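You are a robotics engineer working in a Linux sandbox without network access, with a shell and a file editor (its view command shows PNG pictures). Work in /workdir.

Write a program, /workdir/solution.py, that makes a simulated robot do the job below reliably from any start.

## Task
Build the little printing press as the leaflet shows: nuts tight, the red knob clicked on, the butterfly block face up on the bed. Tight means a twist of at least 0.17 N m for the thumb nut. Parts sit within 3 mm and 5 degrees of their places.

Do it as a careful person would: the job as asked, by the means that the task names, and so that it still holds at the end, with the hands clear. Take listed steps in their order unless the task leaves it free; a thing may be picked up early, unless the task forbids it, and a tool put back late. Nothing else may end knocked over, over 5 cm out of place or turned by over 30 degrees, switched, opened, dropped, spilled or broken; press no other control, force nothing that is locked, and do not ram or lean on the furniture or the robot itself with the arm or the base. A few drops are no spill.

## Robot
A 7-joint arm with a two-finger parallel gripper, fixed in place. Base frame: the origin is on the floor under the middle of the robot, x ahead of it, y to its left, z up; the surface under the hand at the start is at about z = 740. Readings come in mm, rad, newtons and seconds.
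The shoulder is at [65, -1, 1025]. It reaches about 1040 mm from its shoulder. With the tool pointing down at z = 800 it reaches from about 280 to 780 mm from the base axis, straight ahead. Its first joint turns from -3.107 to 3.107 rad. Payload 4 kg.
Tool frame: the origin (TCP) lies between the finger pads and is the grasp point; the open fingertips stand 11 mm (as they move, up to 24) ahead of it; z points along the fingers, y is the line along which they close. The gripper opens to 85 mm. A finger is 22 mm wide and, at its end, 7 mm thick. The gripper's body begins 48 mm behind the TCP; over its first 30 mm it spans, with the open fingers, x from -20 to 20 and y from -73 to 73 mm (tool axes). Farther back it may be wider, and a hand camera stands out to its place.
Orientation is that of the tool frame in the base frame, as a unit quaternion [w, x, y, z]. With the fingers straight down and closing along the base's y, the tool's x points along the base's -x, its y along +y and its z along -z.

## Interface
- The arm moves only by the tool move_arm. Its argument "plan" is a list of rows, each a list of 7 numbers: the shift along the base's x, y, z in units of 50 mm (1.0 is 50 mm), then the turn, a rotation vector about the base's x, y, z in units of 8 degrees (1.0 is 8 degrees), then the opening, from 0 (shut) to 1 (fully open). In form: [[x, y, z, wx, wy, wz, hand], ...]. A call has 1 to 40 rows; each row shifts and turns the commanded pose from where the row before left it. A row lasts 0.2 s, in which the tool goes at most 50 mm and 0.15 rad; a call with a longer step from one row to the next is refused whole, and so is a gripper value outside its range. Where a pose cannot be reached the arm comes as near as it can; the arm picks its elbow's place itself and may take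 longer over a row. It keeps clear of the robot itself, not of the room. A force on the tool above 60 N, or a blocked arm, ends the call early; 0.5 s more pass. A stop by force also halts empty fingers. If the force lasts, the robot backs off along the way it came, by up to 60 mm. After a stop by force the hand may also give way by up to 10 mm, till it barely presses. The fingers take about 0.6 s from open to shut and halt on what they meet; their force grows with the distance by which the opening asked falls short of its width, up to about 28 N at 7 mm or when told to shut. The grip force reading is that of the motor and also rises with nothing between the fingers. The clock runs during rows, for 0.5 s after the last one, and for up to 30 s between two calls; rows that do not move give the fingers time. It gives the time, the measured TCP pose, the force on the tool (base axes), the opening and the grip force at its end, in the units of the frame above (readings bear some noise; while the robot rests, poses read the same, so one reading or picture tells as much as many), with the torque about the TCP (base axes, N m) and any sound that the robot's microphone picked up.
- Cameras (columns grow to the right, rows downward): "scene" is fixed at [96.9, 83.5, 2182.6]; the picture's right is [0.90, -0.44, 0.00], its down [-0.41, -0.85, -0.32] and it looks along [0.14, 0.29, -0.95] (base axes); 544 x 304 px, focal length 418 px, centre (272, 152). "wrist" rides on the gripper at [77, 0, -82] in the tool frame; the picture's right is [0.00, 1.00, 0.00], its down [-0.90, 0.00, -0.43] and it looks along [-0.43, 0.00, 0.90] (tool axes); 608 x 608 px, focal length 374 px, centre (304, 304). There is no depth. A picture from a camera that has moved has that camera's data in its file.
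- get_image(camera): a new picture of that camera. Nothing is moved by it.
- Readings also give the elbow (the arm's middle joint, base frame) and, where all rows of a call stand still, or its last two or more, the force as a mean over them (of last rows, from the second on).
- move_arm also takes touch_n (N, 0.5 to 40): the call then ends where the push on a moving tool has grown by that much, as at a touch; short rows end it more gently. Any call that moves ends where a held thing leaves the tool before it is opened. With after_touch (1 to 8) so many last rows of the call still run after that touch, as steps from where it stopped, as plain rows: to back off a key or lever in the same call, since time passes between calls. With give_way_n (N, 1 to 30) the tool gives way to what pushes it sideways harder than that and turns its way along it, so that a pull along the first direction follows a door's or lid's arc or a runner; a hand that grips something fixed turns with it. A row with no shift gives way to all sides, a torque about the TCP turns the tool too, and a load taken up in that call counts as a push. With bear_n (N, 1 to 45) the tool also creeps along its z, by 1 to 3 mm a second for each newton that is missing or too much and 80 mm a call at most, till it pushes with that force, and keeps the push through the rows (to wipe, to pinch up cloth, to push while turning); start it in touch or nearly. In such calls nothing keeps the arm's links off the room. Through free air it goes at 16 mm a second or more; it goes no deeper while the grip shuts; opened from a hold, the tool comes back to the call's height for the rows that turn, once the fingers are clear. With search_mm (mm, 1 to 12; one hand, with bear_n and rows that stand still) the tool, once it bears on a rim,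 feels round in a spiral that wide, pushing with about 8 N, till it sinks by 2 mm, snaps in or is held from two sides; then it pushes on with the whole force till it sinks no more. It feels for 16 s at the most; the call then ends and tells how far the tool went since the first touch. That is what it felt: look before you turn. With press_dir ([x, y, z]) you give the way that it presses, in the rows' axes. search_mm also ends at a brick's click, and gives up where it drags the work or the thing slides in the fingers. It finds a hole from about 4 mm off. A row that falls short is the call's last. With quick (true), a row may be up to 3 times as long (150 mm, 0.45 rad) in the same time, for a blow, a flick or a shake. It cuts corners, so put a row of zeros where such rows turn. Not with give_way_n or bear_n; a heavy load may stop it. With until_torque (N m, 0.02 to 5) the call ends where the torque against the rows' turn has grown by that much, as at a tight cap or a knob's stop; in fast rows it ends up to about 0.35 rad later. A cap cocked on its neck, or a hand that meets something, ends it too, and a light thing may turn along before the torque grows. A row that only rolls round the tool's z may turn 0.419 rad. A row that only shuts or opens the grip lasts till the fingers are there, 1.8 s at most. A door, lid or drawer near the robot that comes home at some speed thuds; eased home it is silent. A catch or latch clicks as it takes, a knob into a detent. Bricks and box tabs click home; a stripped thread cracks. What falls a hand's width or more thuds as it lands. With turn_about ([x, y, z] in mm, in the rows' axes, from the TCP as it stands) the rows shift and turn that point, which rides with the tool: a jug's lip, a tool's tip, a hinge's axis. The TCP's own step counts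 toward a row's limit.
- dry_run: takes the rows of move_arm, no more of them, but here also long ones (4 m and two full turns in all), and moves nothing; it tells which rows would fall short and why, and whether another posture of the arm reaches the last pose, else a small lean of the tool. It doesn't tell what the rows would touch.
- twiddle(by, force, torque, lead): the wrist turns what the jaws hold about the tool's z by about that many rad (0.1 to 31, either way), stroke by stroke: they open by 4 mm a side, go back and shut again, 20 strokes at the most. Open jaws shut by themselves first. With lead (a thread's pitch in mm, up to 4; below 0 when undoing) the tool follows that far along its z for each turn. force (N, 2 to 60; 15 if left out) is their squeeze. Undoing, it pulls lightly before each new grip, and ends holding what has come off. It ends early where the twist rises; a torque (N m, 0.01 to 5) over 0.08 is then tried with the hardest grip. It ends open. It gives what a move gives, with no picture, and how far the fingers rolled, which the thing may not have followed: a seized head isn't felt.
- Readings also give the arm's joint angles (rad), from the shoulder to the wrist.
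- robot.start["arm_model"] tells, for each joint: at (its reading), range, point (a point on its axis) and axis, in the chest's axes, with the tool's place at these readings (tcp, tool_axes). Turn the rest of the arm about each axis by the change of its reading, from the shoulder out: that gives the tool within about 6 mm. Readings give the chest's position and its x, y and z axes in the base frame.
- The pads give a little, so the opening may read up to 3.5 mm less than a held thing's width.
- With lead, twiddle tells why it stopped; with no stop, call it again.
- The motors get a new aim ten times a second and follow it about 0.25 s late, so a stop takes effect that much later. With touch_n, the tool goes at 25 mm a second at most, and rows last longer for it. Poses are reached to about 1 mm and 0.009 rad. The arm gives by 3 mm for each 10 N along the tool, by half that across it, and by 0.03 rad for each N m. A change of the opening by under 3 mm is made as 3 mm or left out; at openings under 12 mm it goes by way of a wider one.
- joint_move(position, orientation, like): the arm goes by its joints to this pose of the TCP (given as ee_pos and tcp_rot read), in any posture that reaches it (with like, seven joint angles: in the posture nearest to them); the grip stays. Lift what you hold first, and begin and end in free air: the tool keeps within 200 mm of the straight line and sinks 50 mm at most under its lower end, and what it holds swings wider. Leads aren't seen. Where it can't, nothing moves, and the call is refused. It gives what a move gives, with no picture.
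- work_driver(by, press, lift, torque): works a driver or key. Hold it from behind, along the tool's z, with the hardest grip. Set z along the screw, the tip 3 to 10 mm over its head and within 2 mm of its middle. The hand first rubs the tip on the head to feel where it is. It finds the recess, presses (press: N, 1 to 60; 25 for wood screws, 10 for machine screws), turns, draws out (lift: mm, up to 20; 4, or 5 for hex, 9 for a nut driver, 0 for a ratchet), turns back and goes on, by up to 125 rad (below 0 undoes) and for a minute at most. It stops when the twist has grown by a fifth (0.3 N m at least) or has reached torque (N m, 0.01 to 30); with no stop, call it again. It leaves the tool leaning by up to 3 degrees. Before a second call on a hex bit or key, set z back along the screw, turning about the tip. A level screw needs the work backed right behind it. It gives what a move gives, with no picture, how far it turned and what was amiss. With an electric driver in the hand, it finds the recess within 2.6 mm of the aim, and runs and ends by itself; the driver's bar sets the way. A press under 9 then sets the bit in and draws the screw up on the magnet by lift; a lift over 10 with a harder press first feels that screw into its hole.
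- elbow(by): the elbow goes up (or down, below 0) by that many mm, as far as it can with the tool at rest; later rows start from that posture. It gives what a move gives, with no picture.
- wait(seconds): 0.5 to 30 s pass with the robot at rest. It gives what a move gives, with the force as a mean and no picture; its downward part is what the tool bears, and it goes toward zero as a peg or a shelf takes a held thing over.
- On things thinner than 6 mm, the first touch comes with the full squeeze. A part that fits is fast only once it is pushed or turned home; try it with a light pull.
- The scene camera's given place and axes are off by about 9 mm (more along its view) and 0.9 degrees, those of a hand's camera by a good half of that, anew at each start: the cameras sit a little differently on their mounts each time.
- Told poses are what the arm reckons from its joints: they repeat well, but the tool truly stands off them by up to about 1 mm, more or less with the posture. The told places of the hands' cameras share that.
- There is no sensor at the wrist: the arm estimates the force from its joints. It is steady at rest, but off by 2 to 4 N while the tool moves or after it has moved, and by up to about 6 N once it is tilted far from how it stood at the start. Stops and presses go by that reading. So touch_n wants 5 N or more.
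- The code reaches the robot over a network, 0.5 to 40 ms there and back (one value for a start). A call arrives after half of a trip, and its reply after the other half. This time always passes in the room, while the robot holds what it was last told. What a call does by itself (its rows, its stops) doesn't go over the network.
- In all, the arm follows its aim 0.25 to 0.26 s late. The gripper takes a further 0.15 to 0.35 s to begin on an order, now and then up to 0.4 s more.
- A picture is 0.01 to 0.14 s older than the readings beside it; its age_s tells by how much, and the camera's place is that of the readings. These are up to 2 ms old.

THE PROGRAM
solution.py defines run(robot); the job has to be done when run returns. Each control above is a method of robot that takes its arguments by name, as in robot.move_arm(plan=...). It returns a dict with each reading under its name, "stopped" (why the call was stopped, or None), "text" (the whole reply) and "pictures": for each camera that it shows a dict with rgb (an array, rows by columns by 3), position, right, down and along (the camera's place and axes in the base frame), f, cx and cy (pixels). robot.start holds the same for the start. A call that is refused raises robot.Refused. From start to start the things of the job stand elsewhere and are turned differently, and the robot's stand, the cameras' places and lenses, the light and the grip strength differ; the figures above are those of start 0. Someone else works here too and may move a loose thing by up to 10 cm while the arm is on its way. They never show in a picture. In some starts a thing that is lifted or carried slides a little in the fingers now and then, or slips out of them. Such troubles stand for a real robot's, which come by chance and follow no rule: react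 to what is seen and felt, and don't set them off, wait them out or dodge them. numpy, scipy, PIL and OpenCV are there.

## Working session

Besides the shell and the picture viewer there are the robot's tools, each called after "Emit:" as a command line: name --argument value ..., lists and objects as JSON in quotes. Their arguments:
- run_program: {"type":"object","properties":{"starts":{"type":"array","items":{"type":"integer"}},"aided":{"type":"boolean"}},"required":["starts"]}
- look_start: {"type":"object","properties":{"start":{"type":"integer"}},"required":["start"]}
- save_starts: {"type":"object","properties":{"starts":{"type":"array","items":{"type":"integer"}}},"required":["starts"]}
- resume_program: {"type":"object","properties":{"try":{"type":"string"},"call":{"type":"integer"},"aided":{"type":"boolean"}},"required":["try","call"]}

Start 0 reads:
time_s: 0.0
ee_pos: [134.6, 351.1, 1106.8]
tcp_rot: [0.0, 0.0, 1.0, 0.0]
contact_force: [0.0, 0.0, 0.0]
moment: [0.0, 0.0, 0.0]
opening: 85.3
grasp_force: 0.1
joint angles: [1.346, 0.11, -0.014, 1.546, 0.002, 1.485, 1.782]
elbow: [76.2, 44.0, 1442.8]
chest position: [-0.0, 0.1, 1024.7]
chest axes: [[1.0, 0.0, 0.0], [0.0, 1.0, 0.0], [0.0, 0.0, 1.0]]
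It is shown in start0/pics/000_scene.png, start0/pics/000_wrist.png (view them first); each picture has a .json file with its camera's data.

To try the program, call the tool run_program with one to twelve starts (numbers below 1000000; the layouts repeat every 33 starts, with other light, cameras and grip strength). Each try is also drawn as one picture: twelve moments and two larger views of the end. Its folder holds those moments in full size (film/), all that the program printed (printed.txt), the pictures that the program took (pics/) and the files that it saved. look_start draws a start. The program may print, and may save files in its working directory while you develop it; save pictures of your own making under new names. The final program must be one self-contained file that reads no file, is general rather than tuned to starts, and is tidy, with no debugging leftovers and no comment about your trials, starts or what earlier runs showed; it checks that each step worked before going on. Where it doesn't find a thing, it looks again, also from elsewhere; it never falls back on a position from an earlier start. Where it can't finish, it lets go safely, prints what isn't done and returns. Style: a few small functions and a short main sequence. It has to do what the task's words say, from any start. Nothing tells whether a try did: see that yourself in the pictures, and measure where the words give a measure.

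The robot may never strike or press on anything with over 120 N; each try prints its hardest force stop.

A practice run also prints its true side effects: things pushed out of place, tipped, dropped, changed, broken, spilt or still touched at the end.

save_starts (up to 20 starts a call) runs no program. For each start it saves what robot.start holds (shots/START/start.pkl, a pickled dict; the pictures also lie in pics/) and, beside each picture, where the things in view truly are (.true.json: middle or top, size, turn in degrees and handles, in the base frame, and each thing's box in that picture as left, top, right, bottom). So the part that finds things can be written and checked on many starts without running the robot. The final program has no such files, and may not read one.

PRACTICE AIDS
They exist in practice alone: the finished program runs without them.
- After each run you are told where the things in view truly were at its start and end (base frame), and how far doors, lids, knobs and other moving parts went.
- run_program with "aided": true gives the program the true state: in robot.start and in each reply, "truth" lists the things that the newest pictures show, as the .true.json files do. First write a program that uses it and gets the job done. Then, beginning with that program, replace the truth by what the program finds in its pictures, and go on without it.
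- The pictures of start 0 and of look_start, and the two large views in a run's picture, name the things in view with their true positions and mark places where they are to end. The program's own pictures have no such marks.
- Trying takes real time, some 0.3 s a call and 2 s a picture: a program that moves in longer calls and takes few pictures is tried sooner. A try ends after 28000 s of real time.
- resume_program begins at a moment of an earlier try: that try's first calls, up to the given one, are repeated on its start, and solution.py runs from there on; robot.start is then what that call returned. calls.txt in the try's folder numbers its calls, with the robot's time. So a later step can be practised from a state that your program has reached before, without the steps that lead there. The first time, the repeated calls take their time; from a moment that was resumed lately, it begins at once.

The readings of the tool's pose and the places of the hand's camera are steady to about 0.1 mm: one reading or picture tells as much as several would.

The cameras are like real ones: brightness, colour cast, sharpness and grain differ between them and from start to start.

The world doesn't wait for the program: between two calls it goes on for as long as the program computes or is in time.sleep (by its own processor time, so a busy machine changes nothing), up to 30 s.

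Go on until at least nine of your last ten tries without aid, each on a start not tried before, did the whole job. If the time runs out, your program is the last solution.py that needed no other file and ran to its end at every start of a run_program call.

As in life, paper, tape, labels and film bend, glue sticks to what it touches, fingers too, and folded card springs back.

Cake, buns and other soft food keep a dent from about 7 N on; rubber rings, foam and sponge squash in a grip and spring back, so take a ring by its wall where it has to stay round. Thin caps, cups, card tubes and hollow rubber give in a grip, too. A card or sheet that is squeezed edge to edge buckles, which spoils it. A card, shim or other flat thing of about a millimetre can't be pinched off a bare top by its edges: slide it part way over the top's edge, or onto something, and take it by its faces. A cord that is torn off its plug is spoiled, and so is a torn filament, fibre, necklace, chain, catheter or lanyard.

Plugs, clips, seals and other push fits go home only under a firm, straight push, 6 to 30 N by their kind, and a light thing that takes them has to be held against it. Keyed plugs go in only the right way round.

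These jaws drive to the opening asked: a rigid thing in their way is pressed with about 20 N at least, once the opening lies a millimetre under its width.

```bash
cd /workdir; ls -laR . | head -50; cat start0/pics/*.json; nproc; python3 -V
```

```text
.:
total 16
drwxr-xr-x  4 agent agent 4096 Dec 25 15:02 .
drwxr-xr-x 22 root  root  4096 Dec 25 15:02 ..
drwxr-xr-x  2 agent agent 4096 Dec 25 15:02 pics
drwxr-xr-x  3 agent agent 4096 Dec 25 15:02 start0

./pics:
total 8
drwxr-xr-x 2 agent agent 4096 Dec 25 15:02 .
drwxr-xr-x 4 agent agent 4096 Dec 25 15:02 ..

./start0:
total 12
drwxr-xr-x 3 agent agent 4096 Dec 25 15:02 .
drwxr-xr-x 4 agent agent 4096 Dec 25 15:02 ..
drwxr-xr-x 2 agent agent 4096 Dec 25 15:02 pics

./start0/pics:
total 804
drwxr-xr-x 2 agent agent   4096 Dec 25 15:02 .
drwxr-xr-x 3 agent agent   4096 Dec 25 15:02 ..
-rw-r--r-- 1 agent agent    193 Jan  1  1970 000_scene.json
-rw-r--r-- 1 agent agent 269572 Jan  1  1970 000_scene.png
-rw-r--r-- 1 agent agent    194 Jan  1  1970 000_wrist.json
-rw-r--r-- 1 agent agent 535892 Jan  1  1970 000_wrist.png
{"position": [96.9, 83.5, 2182.6], "right": [0.8994, -0.4371, 0.0], "down": [-0.4137, -0.8513, -0.3226], "along": [0.141, 0.2902, -0.9465], "f": 417.6, "cx": 272.0, "cy": 152.0, "age_s": 0.121}{"position": [57.4, 350.9, 1188.4], "right": [0.0005, 1.0, -0.0008], "down": [0.9025, -0.0001, 0.4308], "along": [0.4308, -0.0009, -0.9025], "f": 373.7, "cx": 304.0, "cy": 304.0, "age_s": 0.101}2
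Python 3.13.15
```

View /workdir/start0/pics/000_scene.png

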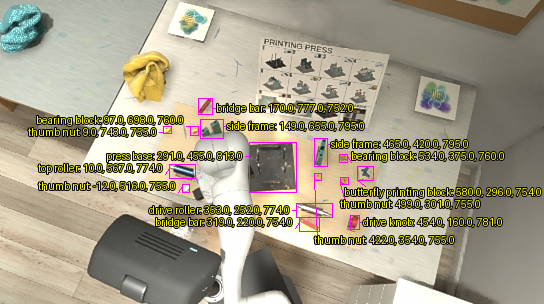

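View /workdir/start0/pics/000_wrist.png

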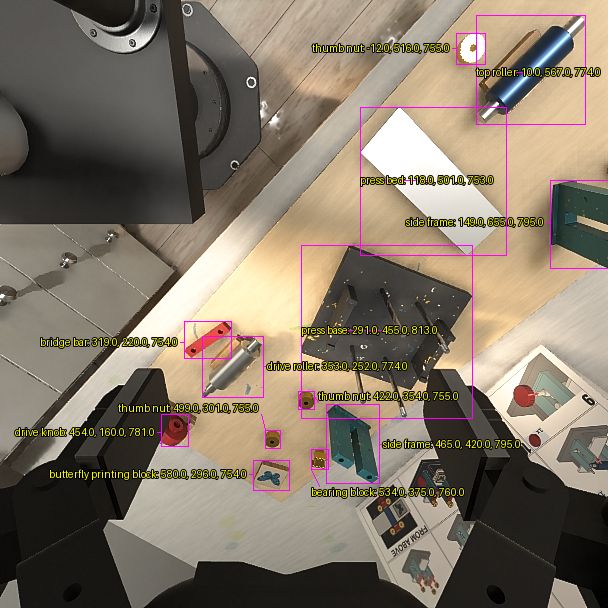

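Emit:
save_starts --starts '[0,1,2,3,4,5,6,7,8,9,10,11]'

```text
shots/0: start.pkl, pics/000_scene.true.json, pics/000_wrist.true.json
shots/1: start.pkl, pics/000_scene.true.json, pics/000_wrist.true.json
shots/2: start.pkl, pics/000_scene.true.json, pics/000_wrist.true.json
shots/3: start.pkl, pics/000_scene.true.json, pics/000_wrist.true.json
shots/4: start.pkl, pics/000_scene.true.json, pics/000_wrist.true.json
shots/5: start.pkl, pics/000_scene.true.json, pics/000_wrist.true.json
shots/6: start.pkl, pics/000_scene.true.json, pics/000_wrist.true.json
shots/7: start.pkl, pics/000_scene.true.json, pics/000_wrist.true.json
shots/8: start.pkl, pics/000_scene.true.json, pics/000_wrist.true.json
shots/9: start.pkl, pics/000_scene.true.json, pics/000_wrist.true.json
shots/10: start.pkl, pics/000_scene.true.json, pics/000_wrist.true.json
shots/11: start.pkl, pics/000_scene.true.json, pics/000_wrist.true.json
```

Emit:
look_start --start 1

```text
time_s: 0.0
ee_pos: [368.5, 275.0, 1152.7]
tcp_rot: [0.0, 0.0, 1.0, 0.0]
contact_force: [0.0, 0.0, 0.0]
moment: [0.0, 0.0, 0.0]
opening: 85.1
grasp_force: 0.0
joint angles: [0.712, 0.241, -0.019, 1.239, 0.003, 1.662, 2.412]
elbow: [139.1, 61.0, 1433.1]
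chest position: [-0.2, 0.1, 1024.7]
chest axes: [[1.0, 0.0, 0.0], [0.0, 1.0, 0.0], [0.0, 0.0, 1.0]]
pictures: runs/002_start1/pics/000_scene.png, runs/002_start1/pics/000_wrist.png
```

```bash
cd /workdir; ls -R shots/0 runs; python3 -c "
import json,pickle
for c in ['scene','wrist']:
    d=json.load(open(f'shots/0/pics/000_{c}.true.json'))
    print(c)
    for t in (d if isinstance(d,list) else d.items()): print(t)
s=pickle.load(open('shots/0/start.pkl','rb'))
for k,v in s.items():
    if k!='pictures': print(k,v)
print({k:{a:(b if a!='rgb' else b.shape) for a,b in v.items()} for k,v in s['pictures'].items()})
"; pip list 2>/dev/null
```

```text
runs:
002_start1

runs/002_start1:
pics

runs/002_start1/pics:
000_scene.json
000_scene.png
000_wrist.json
000_wrist.png

shots/0:
pics
start.pkl

shots/0/pics:
000_scene.json
000_scene.png
000_scene.true.json
000_wrist.json
000_wrist.png
000_wrist.true.json
scene
('time_s', 0.0)
('things', [{'name': 'press base', 'centre': [291.0, 455.0, 813.0], 'size': [160.0, 170.0, 129.0], 'yaw': -22.0, 'tilt': 0, 'foot_top_z': [749.0, 878.0], 'box': [249, 142, 296, 192]}, {'name': 'side frame', 'centre': [149.0, 655.0, 795.0], 'size': [24.0, 72.0, 93.0], 'yaw': 103.0, 'tilt': 0, 'foot_top_z': [749.0, 842.0], 'box': [200, 119, 223, 138]}, {'name': 'bearing block', 'centre': [97.0, 698.0, 760.0], 'size': [21.0, 22.0, 22.0], 'yaw': -175.0, 'tilt': 0, 'foot_top_z': [749.0, 771.0], 'box': [190, 126, 198, 135]}, {'name': 'bridge bar', 'centre': [170.0, 777.0, 752.0], 'size': [14.0, 72.0, 10.0], 'yaw': -54.0, 'tilt': 11, 'foot_top_z': [740.0, 763.0], 'box': [198, 98, 212, 114]}, {'name': 'side frame', 'centre': [465.0, 420.0, 795.0], 'size': [24.0, 72.0, 93.0], 'yaw': -39.0, 'tilt': 0, 'foot_top_z': [749.0, 842.0], 'box': [314, 138, 327, 166]},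 {'name': 'bearing block', 'centre': [534.0, 375.0, 760.0], 'size': [21.0, 22.0, 22.0], 'yaw': -12.0, 'tilt': 0, 'foot_top_z': [749.0, 771.0], 'box': [339, 154, 347, 162]}, {'name': 'bridge bar', 'centre': [319.0, 220.0, 754.0], 'size': [14.0, 72.0, 10.0], 'yaw': -143.0, 'tilt': 0, 'foot_top_z': [749.0, 759.0], 'box': [299, 217, 319, 231]}, {'name': 'drive roller', 'centre': [353.0, 252.0, 774.0], 'size': [30.0, 30.0, 123.0], 'yaw': -134.0, 'tilt': 90, 'foot_top_z': [758.0, 790.0], 'box': [296, 203, 332, 217]}, {'name': 'top roller', 'centre': [10.0, 567.0, 774.0], 'size': [30.0, 30.0, 109.0], 'yaw': -133.0, 'tilt': 90, 'foot_top_z': [758.0, 790.0], 'box': [169, 164, 195, 178]}, {'name': 'press bed', 'centre': [118.0, 501.0, 753.0], 'size': [58.0, 180.0, 8.0], 'yaw': -41.0, 'tilt': 0, 'foot_top_z': [749.0, 757.0]}, {'name': 'butterfly printing block', 'centre': [580.0, 296.0, 754.0], 'size': [46.0, 46.0, 10.0], 'yaw': -112.0, 'tilt': 0, 'foot_top_z': [749.0, 759.0], 'box': [357, 166, 373, 180]}, {'name': 'thumb nut', 'centre': [9.0, 748.0, 755.0], 'size': [23.0, 23.0, 13.0], 'yaw': 0.0, 'tilt': 0, 'foot_top_z': [749.0, 762.0], 'box': [163, 126, 171, 133]}, {'name': 'thumb nut', 'centre': [-12.0, 516.0, 755.0], 'size': [23.0, 23.0, 13.0], 'yaw': 43.0, 'tilt': 0, 'foot_top_z': [749.0, 762.0], 'box': [182, 184, 189, 192]}, {'name': 'thumb nut', 'centre': [499.0, 301.0, 755.0], 'size': [23.0, 23.0, 13.0], 'yaw': -177.0, 'tilt': 0, 'foot_top_z': [749.0, 762.0], 'box': [340, 177, 348, 184]}, {'name': 'thumb nut', 'centre': [422.0, 354.0, 755.0], 'size': [23.0, 23.0, 13.0], 'yaw': 92.0, 'tilt': 0, 'foot_top_z': [749.0, 762.0], 'box': [314, 173, 321, 180]}, {'name': 'drive knob', 'centre': [454.0, 160.0, 781.0], 'size': [44.0, 44.0, 22.0], 'yaw': -133.0, 'tilt': 90, 'foot_top_z':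 [758.0, 804.0], 'box': [350, 215, 359, 229]}])
wrist
('time_s', 0.0)
('things', [{'name': 'press base', 'centre': [291.0, 455.0, 813.0], 'size': [160.0, 170.0, 129.0], 'yaw': -22.0, 'tilt': 0, 'foot_top_z': [749.0, 878.0], 'box': [301, 245, 472, 418]}, {'name': 'side frame', 'centre': [149.0, 655.0, 795.0], 'size': [24.0, 72.0, 93.0], 'yaw': 103.0, 'tilt': 0, 'foot_top_z': [749.0, 842.0], 'box': [550, 180, 608, 268]}, {'name': 'bearing block', 'centre': [97.0, 698.0, 760.0], 'size': [21.0, 22.0, 22.0], 'yaw': -175.0, 'tilt': 0, 'foot_top_z': [749.0, 771.0]}, {'name': 'bridge bar', 'centre': [170.0, 777.0, 752.0], 'size': [14.0, 72.0, 10.0], 'yaw': -54.0, 'tilt': 11, 'foot_top_z': [740.0, 763.0]}, {'name': 'side frame', 'centre': [465.0, 420.0, 795.0], 'size': [24.0, 72.0, 93.0], 'yaw': -39.0, 'tilt': 0, 'foot_top_z': [749.0, 842.0], 'box': [326, 404, 379, 483]}, {'name': 'bearing block', 'centre': [534.0, 375.0, 760.0], 'size': [21.0, 22.0, 22.0], 'yaw': -12.0, 'tilt': 0, 'foot_top_z': [749.0, 771.0], 'box': [311, 449, 328, 469]}, {'name': 'bridge bar', 'centre': [319.0, 220.0, 754.0], 'size': [14.0, 72.0, 10.0], 'yaw': -143.0, 'tilt': 0, 'foot_top_z': [749.0, 759.0], 'box': [184, 321, 231, 358]}, {'name': 'drive roller', 'centre': [353.0, 252.0, 774.0], 'size': [30.0, 30.0, 123.0], 'yaw': -134.0, 'tilt': 90, 'foot_top_z': [758.0, 790.0], 'box': [202, 336, 263, 397]}, {'name': 'top roller', 'centre': [10.0, 567.0, 774.0], 'size': [30.0, 30.0, 109.0], 'yaw': -133.0, 'tilt': 90, 'foot_top_z': [758.0, 790.0], 'box': [476, 15, 585, 124]}, {'name': 'press bed', 'centre': [118.0, 501.0, 753.0], 'size': [58.0, 180.0, 8.0], 'yaw': -41.0, 'tilt': 0, 'foot_top_z': [749.0, 757.0], 'box': [360, 107, 506, 255]}, {'name': 'butterfly printing block', 'centre': [580.0, 296.0, 754.0], 'size':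 [46.0, 46.0, 10.0], 'yaw': -112.0, 'tilt': 0, 'foot_top_z': [749.0, 759.0], 'box': [253, 460, 289, 490]}, {'name': 'thumb nut', 'centre': [9.0, 748.0, 755.0], 'size': [23.0, 23.0, 13.0], 'yaw': 0.0, 'tilt': 0, 'foot_top_z': [749.0, 762.0]}, {'name': 'thumb nut', 'centre': [-12.0, 516.0, 755.0], 'size': [23.0, 23.0, 13.0], 'yaw': 43.0, 'tilt': 0, 'foot_top_z': [749.0, 762.0], 'box': [456, 33, 485, 64]}, {'name': 'thumb nut', 'centre': [499.0, 301.0, 755.0], 'size': [23.0, 23.0, 13.0], 'yaw': -177.0, 'tilt': 0, 'foot_top_z': [749.0, 762.0], 'box': [265, 430, 280, 448]}, {'name': 'thumb nut', 'centre': [422.0, 354.0, 755.0], 'size': [23.0, 23.0, 13.0], 'yaw': 92.0, 'tilt': 0, 'foot_top_z': [749.0, 762.0], 'box': [298, 391, 314, 409]}, {'name': 'drive knob', 'centre': [454.0, 160.0, 781.0], 'size': [44.0, 44.0, 22.0], 'yaw': -133.0, 'tilt': 90, 'foot_top_z': [758.0, 804.0], 'box': [161, 414, 188, 446]}])
stopped None
text time_s: 0.0
ee_pos: [134.6, 351.1, 1106.8]
tcp_rot: [0.0, 0.0, 1.0, 0.0]
contact_force: [0.0, 0.0, 0.0]
moment: [0.0, 0.0, 0.0]
opening: 85.3
grasp_force: 0.1
joint angles: [1.346, 0.11, -0.014, 1.546, 0.002, 1.485, 1.782]
elbow: [76.2, 44.0, 1442.8]
chest position: [-0.0, 0.1, 1024.7]
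chest axes: [[1.0, 0.0, 0.0], [0.0, 1.0, 0.0], [0.0, 0.0, 1.0]]
time_s 0.0
ee_pos [134.6, 351.1, 1106.8]
tcp_rot [0.0, 0.0, 1.0, 0.0]
contact_force [0.0, 0.0, 0.0]
moment [0.0, 0.0, 0.0]
opening 85.3
grasp_force 0.1
joint angles [1.346, 0.11, -0.014, 1.546, 0.002, 1.485, 1.782]
elbow [76.2, 44.0, 1442.8]
chest position [-0.0, 0.1, 1024.7]
chest axes [[1.0, 0.0, 0.0], [0.0, 1.0, 0.0], [0.0, 0.0, 1.0]]
arm_model {'at': [1.34547, 0.10961, -0.01431, 1.54636, 0.00192, 1.4858, 1.7825], 'range': [[-3.05433, 3.05433], [-2.19911, 2.19911], [-3.05433, 3.05433], [0.03491, 2.53073], [-3.05433, 3.05433], [-2.04204, 2.04204], [-3.05433, 3.05433]], 'point': [[60.0, 0.0, -128.4], [65.2, -1.2, 0.0], [76.6, 19.8, 209.1], [75.5, 43.6, 418.2], [112.8, 248.0, 400.5], [134.7, 351.2, 391.5], [134.6, 351.2, 224.1]], 'axis': [[0.0, 0.0, 1.0], [-0.9747, 0.2235, 0.0], [-0.0244, -0.1066, -0.994], [-0.9778, 0.2095, 0.0016], [-0.2086, -0.9743, 0.0851], [-0.9778, 0.2094, -0.0003], [-0.0002, 0.0002, 1.0]], 'slides': [False, False, False, False, False, False, False], 'tcp': [134.6, 351.2, 82.0], 'tool_axes': [[-1.0, -0.0007, -0.0002], [-0.0007, 1.0, -0.0002], [0.0002, -0.0002, -1.0]]}
{'scene': {'position': array([  96.9,   83.5, 2182.6]), 'right': array([ 0.8994, -0.4371,  0.    ]), 'down': array([-0.4137, -0.8513, -0.3226]), 'along': array([ 0.141 ,  0.2902, -0.9465]), 'f': 417.6, 'cx': 272.0, 'cy': 152.0, 'age_s': 0.121, 'rgb': (304, 544, 3)}, 'wrist': {'position': array([  57.4,  350.9, 1188.4]), 'right': array([ 5.e-04,  1.e+00, -8.e-04]), 'down': array([ 9.025e-01, -1.000e-04,  4.308e-01]), 'along': array([ 4.308e-01, -9.000e-04, -9.025e-01]), 'f': 373.7, 'cx': 304.0, 'cy': 304.0, 'age_s': 0.101, 'rgb': (608, 608, 3)}}
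```

View /workdir/runs/002_start1/pics/000_scene.png

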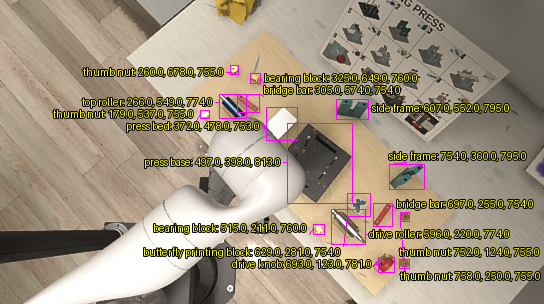

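View /workdir/runs/002_start1/pics/000_wrist.png

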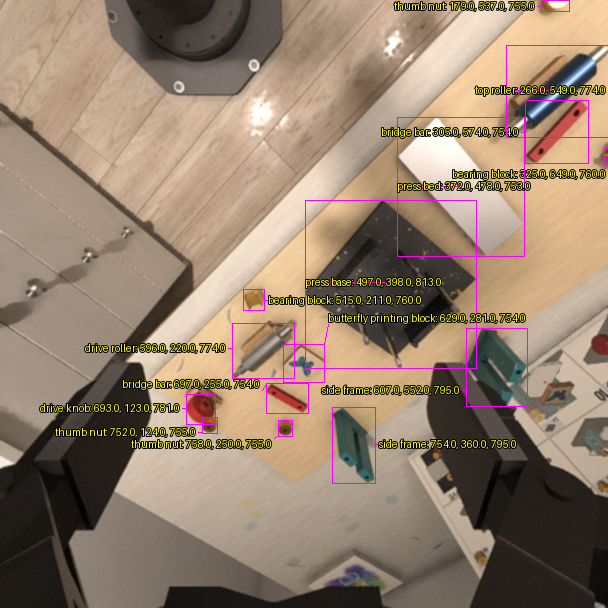

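Emit:
save_starts --starts '[12,13,14,15,16,17,18,19,20,21,22,23,24,25,26,27,28,29,30,31]'

```text
shots/12: start.pkl, pics/000_scene.true.json, pics/000_wrist.true.json
shots/13: start.pkl, pics/000_scene.true.json, pics/000_wrist.true.json
shots/14: start.pkl, pics/000_scene.true.json, pics/000_wrist.true.json
shots/15: start.pkl, pics/000_scene.true.json, pics/000_wrist.true.json
shots/16: start.pkl, pics/000_scene.true.json, pics/000_wrist.true.json
shots/17: start.pkl, pics/000_scene.true.json, pics/000_wrist.true.json
shots/18: start.pkl, pics/000_scene.true.json, pics/000_wrist.true.json
shots/19: start.pkl, pics/000_scene.true.json, pics/000_wrist.true.json
shots/20: start.pkl, pics/000_scene.true.json, pics/000_wrist.true.json
shots/21: start.pkl, pics/000_scene.true.json, pics/000_wrist.true.json
shots/22: start.pkl, pics/000_scene.true.json, pics/000_wrist.true.json
shots/23: start.pkl, pics/000_scene.true.json, pics/000_wrist.true.json
shots/24: start.pkl, pics/000_scene.true.json, pics/000_wrist.true.json
shots/25: start.pkl, pics/000_scene.true.json, pics/000_wrist.true.json
shots/26: start.pkl, pics/000_scene.true.json, pics/000_wrist.true.json
shots/27: start.pkl, pics/000_scene.true.json, pics/000_wrist.true.json
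shots/28: start.pkl, pics/000_scene.true.json, pics/000_wrist.true.json
shots/29: start.pkl, pics/000_scene.true.json, pics/000_wrist.true.json
shots/30: start.pkl, pics/000_scene.true.json, pics/000_wrist.true.json
shots/31: start.pkl, pics/000_scene.true.json, pics/000_wrist.true.json
```

Emit:
save_starts --starts '[32,33,34,66]'

```text
shots/32: start.pkl, pics/000_scene.true.json, pics/000_wrist.true.json
shots/33: start.pkl, pics/000_scene.true.json, pics/000_wrist.true.json
shots/34: start.pkl, pics/000_scene.true.json, pics/000_wrist.true.json
shots/66: start.pkl, pics/000_scene.true.json, pics/000_wrist.true.json
```

```bash
cd /workdir; cat > tab.py <<'E'
import json,pickle,sys
import numpy as np
for s in list(range(35))+[66]:
    d=json.load(open(f'shots/{s}/pics/000_scene.true.json'))['things']
    st=pickle.load(open(f'shots/{s}/start.pkl','rb'))
    b=[t for t in d if t['name']=='press base'][0]
    print(s,'ee',st['ee_pos'],st['tcp_rot'],'base',b['centre'],b['yaw'],len(d),'scene',st['pictures']['scene']['position'],st['pictures']['scene']['f'],st['pictures']['wrist']['f'],st['pictures']['wrist']['rgb'].shape, st['chest position'])
E
python3 tab.py
```

```text
0 ee [134.6, 351.1, 1106.8] [0.0, 0.0, 1.0, 0.0] base [291.0, 455.0, 813.0] -22.0 16 scene [  96.9   83.5 2182.6] 417.6 373.7 (608, 608, 3) [-0.0, 0.1, 1024.7]
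1 ee [368.5, 275.0, 1152.7] [0.0, 0.0, 1.0, 0.0] base [497.0, 398.0, 813.0] 143.0 16 scene [ 392.1  216.2 1825.3] 386.5 373.7 (608, 608, 3) [-0.2, 0.1, 1024.7]
2 ee [39.2, 374.6, 1159.6] [0.001, -0.003, 1.0, 0.002] base [487.0, 430.0, 813.0] 137.0 16 scene [  25.5  293.1 2149.3] 417.6 373.7 (608, 608, 3) [0.2, -0.0, 1024.8]
3 ee [259.0, 272.6, 1115.3] [0.0, 0.0, 1.0, -0.001] base [374.0, 85.0, 813.0] -88.0 16 scene [ 298.8  215.8 1826.3] 417.6 373.7 (608, 608, 3) [0.2, -0.1, 1024.9]
4 ee [436.1, 145.3, 1073.1] [0.0, 0.0, 1.0, 0.001] base [390.0, 375.0, 813.0] -45.0 16 scene [  48.3  391.3 1816.9] 355.5 373.7 (608, 608, 3) [-0.1, -0.0, 1024.9]
5 ee [255.0, 276.8, 1154.0] [0.0, 0.0, 1.0, 0.0] base [269.0, 395.0, 813.0] 129.0 16 scene [ 162.   174.2 1810.9] 389.5 373.7 (608, 608, 3) [-0.0, -0.1, 1025.0]
6 ee [447.1, 107.3, 1127.1] [0.0, 0.0, 1.0, 0.0] base [291.0, 429.0, 813.0] -38.0 16 scene [  58.2  394.9 1824.1] 341.2 373.7 (608, 608, 3) [-0.0, -0.1, 1024.9]
7 ee [290.8, 308.0, 1093.3] [-0.001, 0.001, 1.0, -0.001] base [325.0, 312.0, 813.0] 139.0 16 scene [ 131.3  183.  1866.5] 333.3 373.7 (608, 608, 3) [-0.1, -0.0, 1024.8]
8 ee [429.8, 163.2, 1106.0] [0.0, 0.0, 1.0, 0.0] base [471.0, 36.0, 813.0] -5.0 16 scene [ 229.9 -151.7 1826.5] 400.2 373.7 (608, 608, 3) [-0.0, 0.0, 1024.7]
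9 ee [438.9, 237.5, 1112.8] [0.0, 0.0, 1.0, 0.0] base [390.0, 375.0, 813.0] -45.0 16 scene [ 277.9  -63.8 2164. ] 417.6 373.7 (608, 608, 3) [0.1, -0.0, 1024.8]
10 ee [328.4, 183.4, 1131.3] [0.0, 0.001, 1.0, 0.0] base [319.0, 446.0, 813.0] -45.0 16 scene [ -93.8  425.1 1817.2] 402.7 373.7 (608, 608, 3) [0.0, 0.0, 1024.7]
11 ee [27.7, 375.4, 1153.2] [0.0, 0.001, 1.0, -0.001] base [462.0, 452.0, 813.0] -45.0 16 scene [ 112.3  403.3 1844.3] 382.7 373.7 (608, 608, 3) [0.0, -0.0, 1024.8]
12 ee [187.3, 420.0, 1077.1] [0.0, 0.0, 1.0, 0.0] base [363.0, 326.0, 813.0] 139.0 16 scene [ 211.4  -28.  1795.7] 400.0 373.7 (608, 608, 3) [0.2, 0.2, 1024.9]
13 ee [46.5, 373.1, 1084.3] [0.0, 0.0, 1.0, 0.0] base [380.0, 375.0, 813.0] -45.0 16 scene [ 318.3  -41.9 1836. ] 327.3 373.7 (608, 608, 3) [-0.1, -0.1, 1024.8]
14 ee [371.0, 64.3, 1150.2] [0.0, 0.0, 1.0, 0.0] base [429.0, 489.0, 813.0] -43.0 16 scene [ 221.9  334.3 1830.6] 406.8 373.7 (608, 608, 3) [0.1, 0.0, 1024.9]
15 ee [111.3, 359.4, 1087.5] [0.0, 0.0, 1.0, 0.0] base [319.0, 517.0, 813.0] -45.0 16 scene [ 290.3  121.3 1827.9] 381.8 373.7 (608, 608, 3) [-0.0, 0.1, 1024.7]
16 ee [338.6, -311.1, 1110.1] [0.0, 0.0, 1.0, 0.0] base [524.0, -78.0, 813.0] -89.0 16 scene [ 188.8   60.3 1874. ] 299.0 373.7 (608, 608, 3) [-0.2, -0.2, 1024.9]
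17 ee [149.6, 345.1, 1155.6] [0.0, 0.0, 1.0, 0.0] base [361.0, 473.0, 813.0] -46.0 16 scene [ 426.6  129.4 1828.8] 345.6 373.7 (608, 608, 3) [0.1, 0.0, 1024.7]
18 ee [425.0, 103.0, 1155.7] [0.0, -0.001, 1.0, 0.002] base [390.0, 446.0, 813.0] -45.0 16 scene [  35.9  457.7 1804.6] 329.8 373.7 (608, 608, 3) [0.1, -0.1, 1024.8]
19 ee [456.0, 57.2, 1083.0] [0.0, 0.0, 1.0, 0.0] base [496.0, 411.0, 813.0] -45.0 16 scene [  21.5  151.3 2165.7] 417.6 373.7 (608, 608, 3) [0.0, 0.0, 1024.8]
20 ee [524.0, 145.7, 1087.2] [0.0, 0.001, 1.0, 0.001] base [314.0, 461.0, 813.0] -44.0 16 scene [-378.6  700.5 1488.7] 313.0 373.7 (608, 608, 3) [0.0, -0.1, 1024.8]
21 ee [363.9, 287.5, 1105.5] [0.0, 0.0, 1.0, 0.0] base [483.0, 363.0, 813.0] -131.0 16 scene [ 626.2 -344.8 1496.7] 354.8 373.7 (608, 608, 3) [-0.1, -0.0, 1024.8]
22 ee [203.0, 412.7, 1085.8] [0.0, 0.0, 1.0, 0.0] base [496.0, 411.0, 813.0] -45.0 16 scene [ 791.6 -414.6 1886.6] 407.1 373.7 (608, 608, 3) [0.1, -0.0, 1024.6]
23 ee [-10.2, 376.0, 1149.4] [0.0, 0.0, 1.0, 0.001] base [300.0, 476.0, 813.0] -46.0 16 scene [ 113.8  258.3 1839. ] 417.6 373.7 (608, 608, 3) [-0.1, 0.0, 1024.8]
24 ee [445.2, 22.2, 1114.3] [0.001, 0.0, 1.0, 0.0] base [480.0, 459.0, 813.0] -41.0 16 scene [ 242.2  128.  1807.2] 389.3 373.7 (608, 608, 3) [-0.1, -0.0, 1024.8]
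25 ee [459.0, 27.6, 1120.5] [0.001, -0.001, 1.0, 0.0] base [417.0, 57.0, 813.0] -177.0 16 scene [ 174.4  681.  1629.2] 349.9 373.7 (608, 608, 3) [-0.3, -0.1, 1024.8]
26 ee [126.6, 354.3, 1132.4] [0.0, 0.0, 1.0, 0.0] base [339.0, 410.0, 813.0] -44.0 16 scene [  75.5  328.5 1835.5] 364.9 373.7 (608, 608, 3) [0.0, -0.2, 1024.9]
27 ee [455.4, -63.3, 1086.7] [0.0, 0.0, 1.0, 0.0] base [542.0, 239.0, 813.0] -46.0 16 scene [ 160.5  336.7 1804.5] 329.6 373.7 (608, 608, 3) [0.1, 0.2, 1024.5]
28 ee [0.7, 376.5, 1157.8] [0.0, 0.0, 1.0, 0.0] base [284.0, 482.0, 813.0] -45.0 16 scene [ 195.1  129.2 1818.9] 370.6 373.7 (608, 608, 3) [0.0, 0.0, 1024.7]
29 ee [-80.3, 367.7, 1132.1] [-0.001, 0.0, 1.0, 0.001] base [326.0, 416.0, 813.0] -125.0 16 scene [  91.7  286.9 1882.3] 417.6 373.7 (608, 608, 3) [-0.0, -0.1, 1025.1]
30 ee [407.2, 223.8, 1086.5] [0.0, 0.0, 1.0, 0.0] base [426.0, 56.0, 813.0] -96.0 16 scene [  30.   619.6 1594. ] 377.7 373.7 (608, 608, 3) [0.1, -0.0, 1025.0]
31 ee [417.1, 33.2, 1128.1] [0.001, 0.0, 1.0, 0.0] base [496.0, 411.0, 813.0] -45.0 16 scene [ 213.6  162.6 1802.2] 393.7 373.7 (608, 608, 3) [0.2, 0.0, 1024.6]
32 ee [66.0, 370.4, 1114.5] [0.0, 0.0, 1.0, 0.0] base [460.0, 446.0, 813.0] -45.0 16 scene [ 488.5   52.7 1783.4] 356.1 373.7 (608, 608, 3) [0.0, 0.0, 1024.8]
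33 ee [283.1, 247.9, 1119.2] [0.0, -0.001, 1.0, 0.0] base [291.0, 455.0, 813.0] -22.0 16 scene [ -24.8  316.7 1848.1] 313.5 373.7 (608, 608, 3) [-0.3, -0.0, 1024.9]
34 ee [373.3, 43.3, 1160.1] [0.0, 0.0, 1.0, -0.001] base [497.0, 398.0, 813.0] 143.0 16 scene [ 276.4  373.  1830.7] 308.1 373.7 (608, 608, 3) [-0.2, -0.2, 1024.5]
66 ee [414.0, 200.6, 1104.9] [0.0, 0.0, 1.0, 0.0] base [291.0, 455.0, 813.0] -22.0 16 scene [-172.5  249.8 2160.9] 417.6 373.7 (608, 608, 3) [-0.0, 0.0, 1024.8]
```

```bash
cd /workdir; cat > tab2.py <<'E'
import json,pickle,sys
import numpy as np, cv2
for s in [0,33,66,1,34,2,3,4,8,21,25]:
    d=json.load(open(f'shots/{s}/pics/000_scene.true.json'))['things']
    print('---',s)
    for t in d: print('  ',t['name'],t['centre'],t['size'],t['yaw'],t['tilt'],t['foot_top_z'], {k:v for k,v in t.items() if k not in('name','centre','size','yaw','tilt','foot_top_z','box')} or '')
ims=[]
for s in range(33):
    st=pickle.load(open(f'shots/{s}/start.pkl','rb'))
    im=st['pictures']['scene']['rgb'][:,:,::-1].copy()
    cv2.putText(im,str(s),(5,20),0,0.7,(0,0,255),2)
    ims.append(cv2.resize(im,(544,304)))
for k in range(3):
    sub=ims[k*12:k*12+12]
    while len(sub)<12: sub.append(np.zeros_like(ims[0]))
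    cv2.imwrite(f'pics/scenes{k}.png',np.vstack([np.hstack(sub[i*3:i*3+3]) for i in range(4)]))
E
python3 tab2.py
```

```text
--- 0
   press base [291.0, 455.0, 813.0] [160.0, 170.0, 129.0] -22.0 0 [749.0, 878.0] 
   side frame [149.0, 655.0, 795.0] [24.0, 72.0, 93.0] 103.0 0 [749.0, 842.0] 
   bearing block [97.0, 698.0, 760.0] [21.0, 22.0, 22.0] -175.0 0 [749.0, 771.0] 
   bridge bar [170.0, 777.0, 752.0] [14.0, 72.0, 10.0] -54.0 11 [740.0, 763.0] 
   side frame [465.0, 420.0, 795.0] [24.0, 72.0, 93.0] -39.0 0 [749.0, 842.0] 
   bearing block [534.0, 375.0, 760.0] [21.0, 22.0, 22.0] -12.0 0 [749.0, 771.0] 
   bridge bar [319.0, 220.0, 754.0] [14.0, 72.0, 10.0] -143.0 0 [749.0, 759.0] 
   drive roller [353.0, 252.0, 774.0] [30.0, 30.0, 123.0] -134.0 90 [758.0, 790.0] 
   top roller [10.0, 567.0, 774.0] [30.0, 30.0, 109.0] -133.0 90 [758.0, 790.0] 
   press bed [118.0, 501.0, 753.0] [58.0, 180.0, 8.0] -41.0 0 [749.0, 757.0] 
   butterfly printing block [580.0, 296.0, 754.0] [46.0, 46.0, 10.0] -112.0 0 [749.0, 759.0] 
   thumb nut [9.0, 748.0, 755.0] [23.0, 23.0, 13.0] 0.0 0 [749.0, 762.0] 
   thumb nut [-12.0, 516.0, 755.0] [23.0, 23.0, 13.0] 43.0 0 [749.0, 762.0] 
   thumb nut [499.0, 301.0, 755.0] [23.0, 23.0, 13.0] -177.0 0 [749.0, 762.0] 
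   thumb nut [422.0, 354.0, 755.0] [23.0, 23.0, 13.0] 92.0 0 [749.0, 762.0] 
   drive knob [454.0, 160.0, 781.0] [44.0, 44.0, 22.0] -133.0 90 [758.0, 804.0] 
--- 33
   press base [291.0, 455.0, 813.0] [160.0, 170.0, 129.0] -22.0 0 [749.0, 878.0] 
   side frame [149.0, 655.0, 795.0] [24.0, 72.0, 93.0] 103.0 0 [749.0, 842.0] 
   bearing block [97.0, 698.0, 760.0] [21.0, 22.0, 22.0] -175.0 0 [749.0, 771.0] 
   bridge bar [170.0, 777.0, 752.0] [14.0, 72.0, 10.0] -54.0 11 [740.0, 763.0] 
   side frame [465.0, 420.0, 795.0] [24.0, 72.0, 93.0] -39.0 0 [749.0, 842.0] 
   bearing block [534.0, 375.0, 760.0] [21.0, 22.0, 22.0] -12.0 0 [749.0, 771.0] 
   bridge bar [319.0, 220.0, 754.0] [14.0, 72.0, 10.0] -143.0 0 [749.0, 759.0] 
   drive roller [353.0, 252.0, 774.0] [30.0, 30.0, 123.0] -134.0 90 [758.0, 790.0] 
   top roller [10.0, 567.0, 774.0] [30.0, 30.0, 109.0] -133.0 90 [758.0, 790.0] 
   press bed [118.0, 501.0, 753.0] [58.0, 180.0, 8.0] -41.0 0 [749.0, 757.0] 
   butterfly printing block [580.0, 296.0, 754.0] [46.0, 46.0, 10.0] -112.0 0 [749.0, 759.0] 
   thumb nut [9.0, 748.0, 755.0] [23.0, 23.0, 13.0] 0.0 0 [749.0, 762.0] 
   thumb nut [-12.0, 516.0, 755.0] [23.0, 23.0, 13.0] 43.0 0 [749.0, 762.0] 
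   thumb nut [499.0, 301.0, 755.0] [23.0, 23.0, 13.0] -177.0 0 [749.0, 762.0] 
   thumb nut [422.0, 354.0, 755.0] [23.0, 23.0, 13.0] 92.0 0 [749.0, 762.0] 
   drive knob [454.0, 160.0, 781.0] [44.0, 44.0, 22.0] -133.0 90 [758.0, 804.0] 
--- 66
   press base [291.0, 455.0, 813.0] [160.0, 170.0, 129.0] -22.0 0 [749.0, 878.0] 
   side frame [149.0, 655.0, 795.0] [24.0, 72.0, 93.0] 103.0 0 [749.0, 842.0] 
   bearing block [97.0, 698.0, 760.0] [21.0, 22.0, 22.0] -175.0 0 [749.0, 771.0] 
   bridge bar [170.0, 777.0, 752.0] [14.0, 72.0, 10.0] -54.0 11 [740.0, 763.0] 
   side frame [465.0, 420.0, 795.0] [24.0, 72.0, 93.0] -39.0 0 [749.0, 842.0] 
   bearing block [534.0, 375.0, 760.0] [21.0, 22.0, 22.0] -12.0 0 [749.0, 771.0] 
   bridge bar [319.0, 220.0, 754.0] [14.0, 72.0, 10.0] -143.0 0 [749.0, 759.0] 
   drive roller [353.0, 252.0, 774.0] [30.0, 30.0, 123.0] -134.0 90 [758.0, 790.0] 
   top roller [10.0, 567.0, 774.0] [30.0, 30.0, 109.0] -133.0 90 [758.0, 790.0] 
   press bed [118.0, 501.0, 753.0] [58.0, 180.0, 8.0] -41.0 0 [749.0, 757.0] 
   butterfly printing block [580.0, 296.0, 754.0] [46.0, 46.0, 10.0] -112.0 0 [749.0, 759.0] 
   thumb nut [9.0, 748.0, 755.0] [23.0, 23.0, 13.0] 0.0 0 [749.0, 762.0] 
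   thumb nut [-12.0, 516.0, 755.0] [23.0, 23.0, 13.0] 43.0 0 [749.0, 762.0] 
   thumb nut [499.0, 301.0, 755.0] [23.0, 23.0, 13.0] -177.0 0 [749.0, 762.0] 
   thumb nut [422.0, 354.0, 755.0] [23.0, 23.0, 13.0] 92.0 0 [749.0, 762.0] 
   drive knob [454.0, 160.0, 781.0] [44.0, 44.0, 22.0] -133.0 90 [758.0, 804.0] 
--- 1
   press base [497.0, 398.0, 813.0] [160.0, 170.0, 129.0] 143.0 0 [749.0, 878.0] 
   side frame [607.0, 552.0, 795.0] [24.0, 72.0, 93.0] 82.0 0 [749.0, 842.0] 
   bearing block [325.0, 649.0, 760.0] [21.0, 22.0, 22.0] 155.0 0 [749.0, 771.0] 
   bridge bar [305.0, 574.0, 754.0] [14.0, 72.0, 10.0] 54.0 0 [749.0, 759.0] 
   side frame [754.0, 360.0, 795.0] [24.0, 72.0, 93.0] 130.0 0 [749.0, 842.0] 
   bearing block [515.0, 211.0, 760.0] [21.0, 22.0, 22.0] 110.0 0 [749.0, 771.0] 
   bridge bar [697.0, 255.0, 754.0] [14.0, 72.0, 10.0] -36.0 0 [749.0, 759.0] 
   drive roller [596.0, 220.0, 774.0] [30.0, 30.0, 123.0] -136.0 90 [758.0, 790.0] 
   top roller [266.0, 549.0, 774.0] [30.0, 30.0, 109.0] -136.0 90 [758.0, 790.0] 
   press bed [372.0, 478.0, 753.0] [58.0, 180.0, 8.0] -43.0 0 [749.0, 757.0] 
   butterfly printing block [629.0, 281.0, 754.0] [46.0, 46.0, 10.0] -128.0 0 [749.0, 759.0] 
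   thumb nut [260.0, 678.0, 755.0] [23.0, 23.0, 13.0] 171.0 0 [749.0, 762.0] 
   thumb nut [179.0, 537.0, 755.0] [23.0, 23.0, 13.0] -91.0 0 [749.0, 762.0] 
   thumb nut [752.0, 124.0, 755.0] [23.0, 23.0, 13.0] 20.0 0 [749.0, 762.0] 
   thumb nut [758.0, 250.0, 755.0] [23.0, 23.0, 13.0] 173.0 0 [749.0, 762.0] 
   drive knob [693.0, 123.0, 781.0] [44.0, 44.0, 22.0] -135.0 90 [758.0, 804.0] 
--- 34
   press base [497.0, 398.0, 813.0] [160.0, 170.0, 129.0] 143.0 0 [749.0, 878.0] 
   side frame [607.0, 552.0, 795.0] [24.0, 72.0, 93.0] 82.0 0 [749.0, 842.0] 
   bearing block [325.0, 649.0, 760.0] [21.0, 22.0, 22.0] 155.0 0 [749.0, 771.0] 
   bridge bar [305.0, 574.0, 754.0] [14.0, 72.0, 10.0] 54.0 0 [749.0, 759.0] 
   side frame [754.0, 360.0, 795.0] [24.0, 72.0, 93.0] 130.0 0 [749.0, 842.0] 
   bearing block [515.0, 211.0, 760.0] [21.0, 22.0, 22.0] 110.0 0 [749.0, 771.0] 
   bridge bar [697.0, 255.0, 754.0] [14.0, 72.0, 10.0] -36.0 0 [749.0, 759.0] 
   drive roller [596.0, 220.0, 774.0] [30.0, 30.0, 123.0] -136.0 90 [758.0, 790.0] 
   top roller [266.0, 549.0, 774.0] [30.0, 30.0, 109.0] -136.0 90 [758.0, 790.0] 
   press bed [372.0, 478.0, 753.0] [58.0, 180.0, 8.0] -43.0 0 [749.0, 757.0] 
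   butterfly printing block [629.0, 281.0, 754.0] [46.0, 46.0, 10.0] -128.0 0 [749.0, 759.0] 
   thumb nut [260.0, 678.0, 755.0] [23.0, 23.0, 13.0] 171.0 0 [749.0, 762.0] 
   thumb nut [179.0, 537.0, 755.0] [23.0, 23.0, 13.0] -91.0 0 [749.0, 762.0] 
   thumb nut [752.0, 124.0, 755.0] [23.0, 23.0, 13.0] 20.0 0 [749.0, 762.0] 
   thumb nut [758.0, 250.0, 755.0] [23.0, 23.0, 13.0] 173.0 0 [749.0, 762.0] 
   drive knob [693.0, 123.0, 781.0] [44.0, 44.0, 22.0] -135.0 90 [758.0, 804.0] 
--- 2
   press base [487.0, 430.0, 813.0] [160.0, 170.0, 129.0] 137.0 0 [749.0, 878.0] 
   side frame [553.0, 531.0, 795.0] [24.0, 72.0, 93.0] 43.0 0 [749.0, 842.0] 
   bearing block [282.0, 669.0, 760.0] [21.0, 22.0, 22.0] 72.0 0 [749.0, 771.0] 
   bridge bar [256.0, 728.0, 754.0] [14.0, 72.0, 10.0] 133.0 0 [749.0, 759.0] 
   side frame [576.0, 289.0, 795.0] [24.0, 72.0, 93.0] 40.0 0 [749.0, 842.0] 
   bearing block [562.0, 115.0, 760.0] [21.0, 22.0, 22.0] -158.0 0 [749.0, 771.0] 
   bridge bar [712.0, 351.0, 754.0] [14.0, 72.0, 10.0] -129.0 0 [749.0, 759.0] 
   drive roller [529.0, 222.0, 774.0] [30.0, 30.0, 123.0] -134.0 90 [758.0, 790.0] 
   top roller [187.0, 539.0, 774.0] [30.0, 30.0, 109.0] -134.0 90 [758.0, 790.0] 
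   press bed [295.0, 472.0, 753.0] [58.0, 180.0, 8.0] -41.0 0 [749.0, 757.0] 
   butterfly printing block [606.0, 51.0, 754.0] [46.0, 46.0, 10.0] -162.0 0 [749.0, 759.0] 
   thumb nut [102.0, 557.0, 755.0] [23.0, 23.0, 13.0] 143.0 0 [749.0, 762.0] 
   thumb nut [363.0, 295.0, 755.0] [23.0, 23.0, 13.0] 130.0 0 [749.0, 762.0] 
   thumb nut [428.0, 231.0, 755.0] [23.0, 23.0, 13.0] 29.0 0 [749.0, 762.0] 
   thumb nut [453.0, 189.0, 755.0] [23.0, 23.0, 13.0] -147.0 0 [749.0, 762.0] 
   drive knob [630.0, 130.0, 781.0] [44.0, 44.0, 22.0] -133.0 90 [758.0, 804.0] 
--- 3
   press base [374.0, 85.0, 813.0] [160.0, 170.0, 129.0] -88.0 0 [749.0, 878.0] 
   side frame [510.0, 286.0, 795.0] [24.0, 72.0, 93.0] -90.0 0 [749.0, 842.0] 
   bearing block [315.0, 341.0, 760.0] [21.0, 22.0, 22.0] 164.0 0 [749.0, 771.0] 
   bridge bar [604.0, 483.0, 753.0] [14.0, 72.0, 10.0] -132.0 17 [740.0, 767.0] 
   side frame [604.0, -89.0, 795.0] [24.0, 72.0, 93.0] -10.0 0 [749.0, 842.0] 
   bearing block [449.0, -60.0, 760.0] [21.0, 22.0, 22.0] 87.0 0 [749.0, 771.0] 
   bridge bar [517.0, -64.0, 754.0] [14.0, 72.0, 10.0] -77.0 0 [749.0, 759.0] 
   drive roller [377.0, -116.0, 774.0] [30.0, 30.0, 123.0] 179.0 90 [758.0, 790.0] 
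   top roller [376.0, 350.0, 774.0] [30.0, 30.0, 109.0] 179.0 90 [758.0, 790.0] 
   press bed [401.0, 225.0, 753.0] [58.0, 180.0, 8.0] -88.0 0 [749.0, 757.0] 
   butterfly printing block [318.0, -189.0, 754.0] [46.0, 46.0, 10.0] 12.0 0 [749.0, 759.0] 
   thumb nut [363.0, 510.0, 746.0] [23.0, 23.0, 13.0] -70.0 0 [740.0, 753.0] 
   thumb nut [607.0, 355.0, 755.0] [23.0, 23.0, 13.0] -107.0 0 [749.0, 762.0] 
   thumb nut [450.0, -172.0, 755.0] [23.0, 23.0, 13.0] 67.0 0 [749.0, 762.0] 
   thumb nut [587.0, -174.0, 755.0] [23.0, 23.0, 13.0] 130.0 0 [749.0, 762.0] 
   drive knob [377.0, -253.0, 781.0] [44.0, 44.0, 22.0] 180.0 90 [758.0, 804.0] 
--- 4
   press base [390.0, 375.0, 813.0] [160.0, 170.0, 129.0] -45.0 0 [749.0, 878.0] 
   side frame [248.0, 569.0, 795.0] [24.0, 72.0, 93.0] -129.0 0 [749.0, 842.0] 
   bearing block [267.0, 630.0, 760.0] [21.0, 22.0, 22.0] -150.0 0 [749.0, 771.0] 
   bridge bar [234.0, 694.0, 754.0] [14.0, 72.0, 10.0] -15.0 0 [749.0, 759.0] 
   side frame [580.0, 247.0, 795.0] [24.0, 72.0, 93.0] 77.0 0 [749.0, 842.0] 
   bearing block [485.0, 57.0, 760.0] [21.0, 22.0, 22.0] 51.0 0 [749.0, 771.0] 
   bridge bar [507.0, 179.0, 754.0] [14.0, 72.0, 10.0] -128.0 0 [749.0, 759.0] 
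   drive roller [454.0, 149.0, 774.0] [30.0, 30.0, 123.0] -135.0 90 [758.0, 790.0] 
   top roller [125.0, 478.0, 774.0] [30.0, 30.0, 109.0] -135.0 90 [758.0, 790.0] 
   press bed [231.0, 407.0, 753.0] [58.0, 180.0, 8.0] -43.0 0 [749.0, 757.0] 
   butterfly printing block [443.0, 247.0, 754.0] [46.0, 46.0, 10.0] -51.0 0 [749.0, 759.0] 
   thumb nut [29.0, 617.0, 746.0] [23.0, 23.0, 13.0] -3.0 0 [740.0, 753.0] 
   thumb nut [361.0, 614.0, 746.0] [23.0, 23.0, 13.0] -128.0 0 [740.0, 753.0] 
   thumb nut [621.0, 88.0, 755.0] [23.0, 23.0, 13.0] 105.0 0 [749.0, 762.0] 
   thumb nut [401.0, 117.0, 755.0] [23.0, 23.0, 13.0] -175.0 0 [749.0, 762.0] 
   drive knob [552.0, 53.0, 781.0] [44.0, 44.0, 22.0] -135.0 90 [758.0, 804.0] 
--- 8
   press base [471.0, 36.0, 813.0] [160.0, 170.0, 129.0] -5.0 0 [749.0, 878.0] 
   side frame [550.0, 171.0, 795.0] [24.0, 72.0, 93.0] 75.0 0 [749.0, 842.0] 
   bearing block [284.0, 276.0, 751.0] [21.0, 22.0, 22.0] 163.0 0 [740.0, 762.0] 
   bridge bar [644.0, 280.0, 747.0] [14.0, 72.0, 10.0] 163.0 90 [740.0, 754.0] 
   side frame [560.0, -184.0, 795.0] [24.0, 72.0, 93.0] -21.0 0 [749.0, 842.0] 
   bearing block [483.0, -273.0, 760.0] [21.0, 22.0, 22.0] 88.0 0 [749.0, 771.0] 
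   bridge bar [526.0, -334.0, 754.0] [14.0, 72.0, 10.0] -150.0 0 [749.0, 759.0] 
   drive roller [377.0, -166.0, 774.0] [30.0, 30.0, 123.0] 179.0 90 [758.0, 790.0] 
   top roller [376.0, 300.0, 774.0] [30.0, 30.0, 109.0] 179.0 90 [758.0, 790.0] 
   press bed [385.0, 190.0, 753.0] [58.0, 180.0, 8.0] 89.0 0 [749.0, 757.0] 
   butterfly printing block [474.0, -179.0, 754.0] [46.0, 46.0, 10.0] 35.0 0 [749.0, 759.0] 
   thumb nut [462.0, 424.0, 755.0] [23.0, 23.0, 13.0] -79.0 0 [749.0, 762.0] 
   thumb nut [600.0, 299.0, 755.0] [23.0, 23.0, 13.0] -2.0 0 [749.0, 762.0] 
   thumb nut [532.0, -272.0, 755.0] [23.0, 23.0, 13.0] 170.0 0 [749.0, 762.0] 
   thumb nut [582.0, -336.0, 755.0] [23.0, 23.0, 13.0] -1.0 0 [749.0, 762.0] 
   drive knob [377.0, -303.0, 781.0] [44.0, 44.0, 22.0] 180.0 90 [758.0, 804.0] 
--- 21
   press base [483.0, 363.0, 813.0] [160.0, 170.0, 129.0] -131.0 0 [749.0, 878.0] 
   side frame [518.0, 494.0, 795.0] [24.0, 72.0, 93.0] 41.0 0 [749.0, 842.0] 
   bearing block [175.0, 364.0, 751.0] [21.0, 22.0, 22.0] -135.0 0 [740.0, 762.0] 
   bridge bar [260.0, 623.0, 754.0] [14.0, 72.0, 10.0] -160.0 0 [749.0, 759.0] 
   side frame [618.0, 163.0, 795.0] [24.0, 72.0, 93.0] -66.0 0 [749.0, 842.0] 
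   bearing block [433.0, 147.0, 760.0] [21.0, 22.0, 22.0] 157.0 0 [749.0, 771.0] 
   bridge bar [740.0, 209.0, 754.0] [14.0, 72.0, 10.0] -42.0 0 [749.0, 759.0] 
   drive roller [525.0, 149.0, 774.0] [30.0, 30.0, 123.0] -136.0 90 [758.0, 790.0] 
   top roller [196.0, 478.0, 774.0] [30.0, 30.0, 109.0] -136.0 90 [758.0, 790.0] 
   press bed [309.0, 441.0, 753.0] [58.0, 180.0, 8.0] -48.0 0 [749.0, 757.0] 
   butterfly printing block [581.0, 253.0, 754.0] [46.0, 46.0, 10.0] -59.0 0 [749.0, 759.0] 
   thumb nut [194.0, 607.0, 755.0] [23.0, 23.0, 13.0] 57.0 0 [749.0, 762.0] 
   thumb nut [771.0, 166.0, 755.0] [23.0, 23.0, 13.0] 98.0 0 [749.0, 762.0] 
   thumb nut [524.0, 231.0, 755.0] [23.0, 23.0, 13.0] 46.0 0 [749.0, 762.0] 
   drive knob [622.0, 53.0, 781.0] [44.0, 44.0, 22.0] -135.0 90 [758.0, 804.0] 
   press board [439.0, 354.0, 753.0] [780.0, 330.0, 27.0] -45.0 0 [740.0, 767.0] 
--- 25
   press base [417.0, 57.0, 813.0] [160.0, 170.0, 129.0] -177.0 0 [749.0, 878.0] 
   side frame [511.0, 323.0, 795.0] [24.0, 72.0, 93.0] -87.0 0 [749.0, 842.0] 
   bearing block [302.0, 177.0, 760.0] [21.0, 22.0, 22.0] 167.0 0 [749.0, 771.0] 
   bridge bar [302.0, 387.0, 754.0] [14.0, 72.0, 10.0] 147.0 0 [749.0, 759.0] 
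   side frame [583.0, -279.0, 795.0] [24.0, 72.0, 93.0] 93.0 0 [749.0, 842.0] 
   bearing block [575.0, -38.0, 760.0] [21.0, 22.0, 22.0] 55.0 0 [749.0, 771.0] 
   bridge bar [540.0, -236.0, 754.0] [14.0, 72.0, 10.0] 76.0 0 [749.0, 759.0] 
   drive roller [377.0, -116.0, 774.0] [30.0, 30.0, 123.0] 179.0 90 [758.0, 790.0] 
   top roller [376.0, 350.0, 774.0] [30.0, 30.0, 109.0] 179.0 90 [758.0, 790.0] 
   press bed [431.0, 230.0, 753.0] [58.0, 180.0, 8.0] 93.0 0 [749.0, 757.0] 
   butterfly printing block [587.0, -109.0, 754.0] [46.0, 46.0, 10.0] -42.0 0 [749.0, 759.0] 
   thumb nut [386.0, 467.0, 755.0] [23.0, 23.0, 13.0] 144.0 0 [749.0, 762.0] 
   thumb nut [570.0, 459.0, 755.0] [23.0, 23.0, 13.0] 67.0 0 [749.0, 762.0] 
   thumb nut [328.0, -204.0, 755.0] [23.0, 23.0, 13.0] -79.0 0 [749.0, 762.0] 
   thumb nut [438.0, -245.0, 755.0] [23.0, 23.0, 13.0] 173.0 0 [749.0, 762.0] 
   drive knob [377.0, -253.0, 781.0] [44.0, 44.0, 22.0] 180.0 90 [758.0, 804.0] 
```

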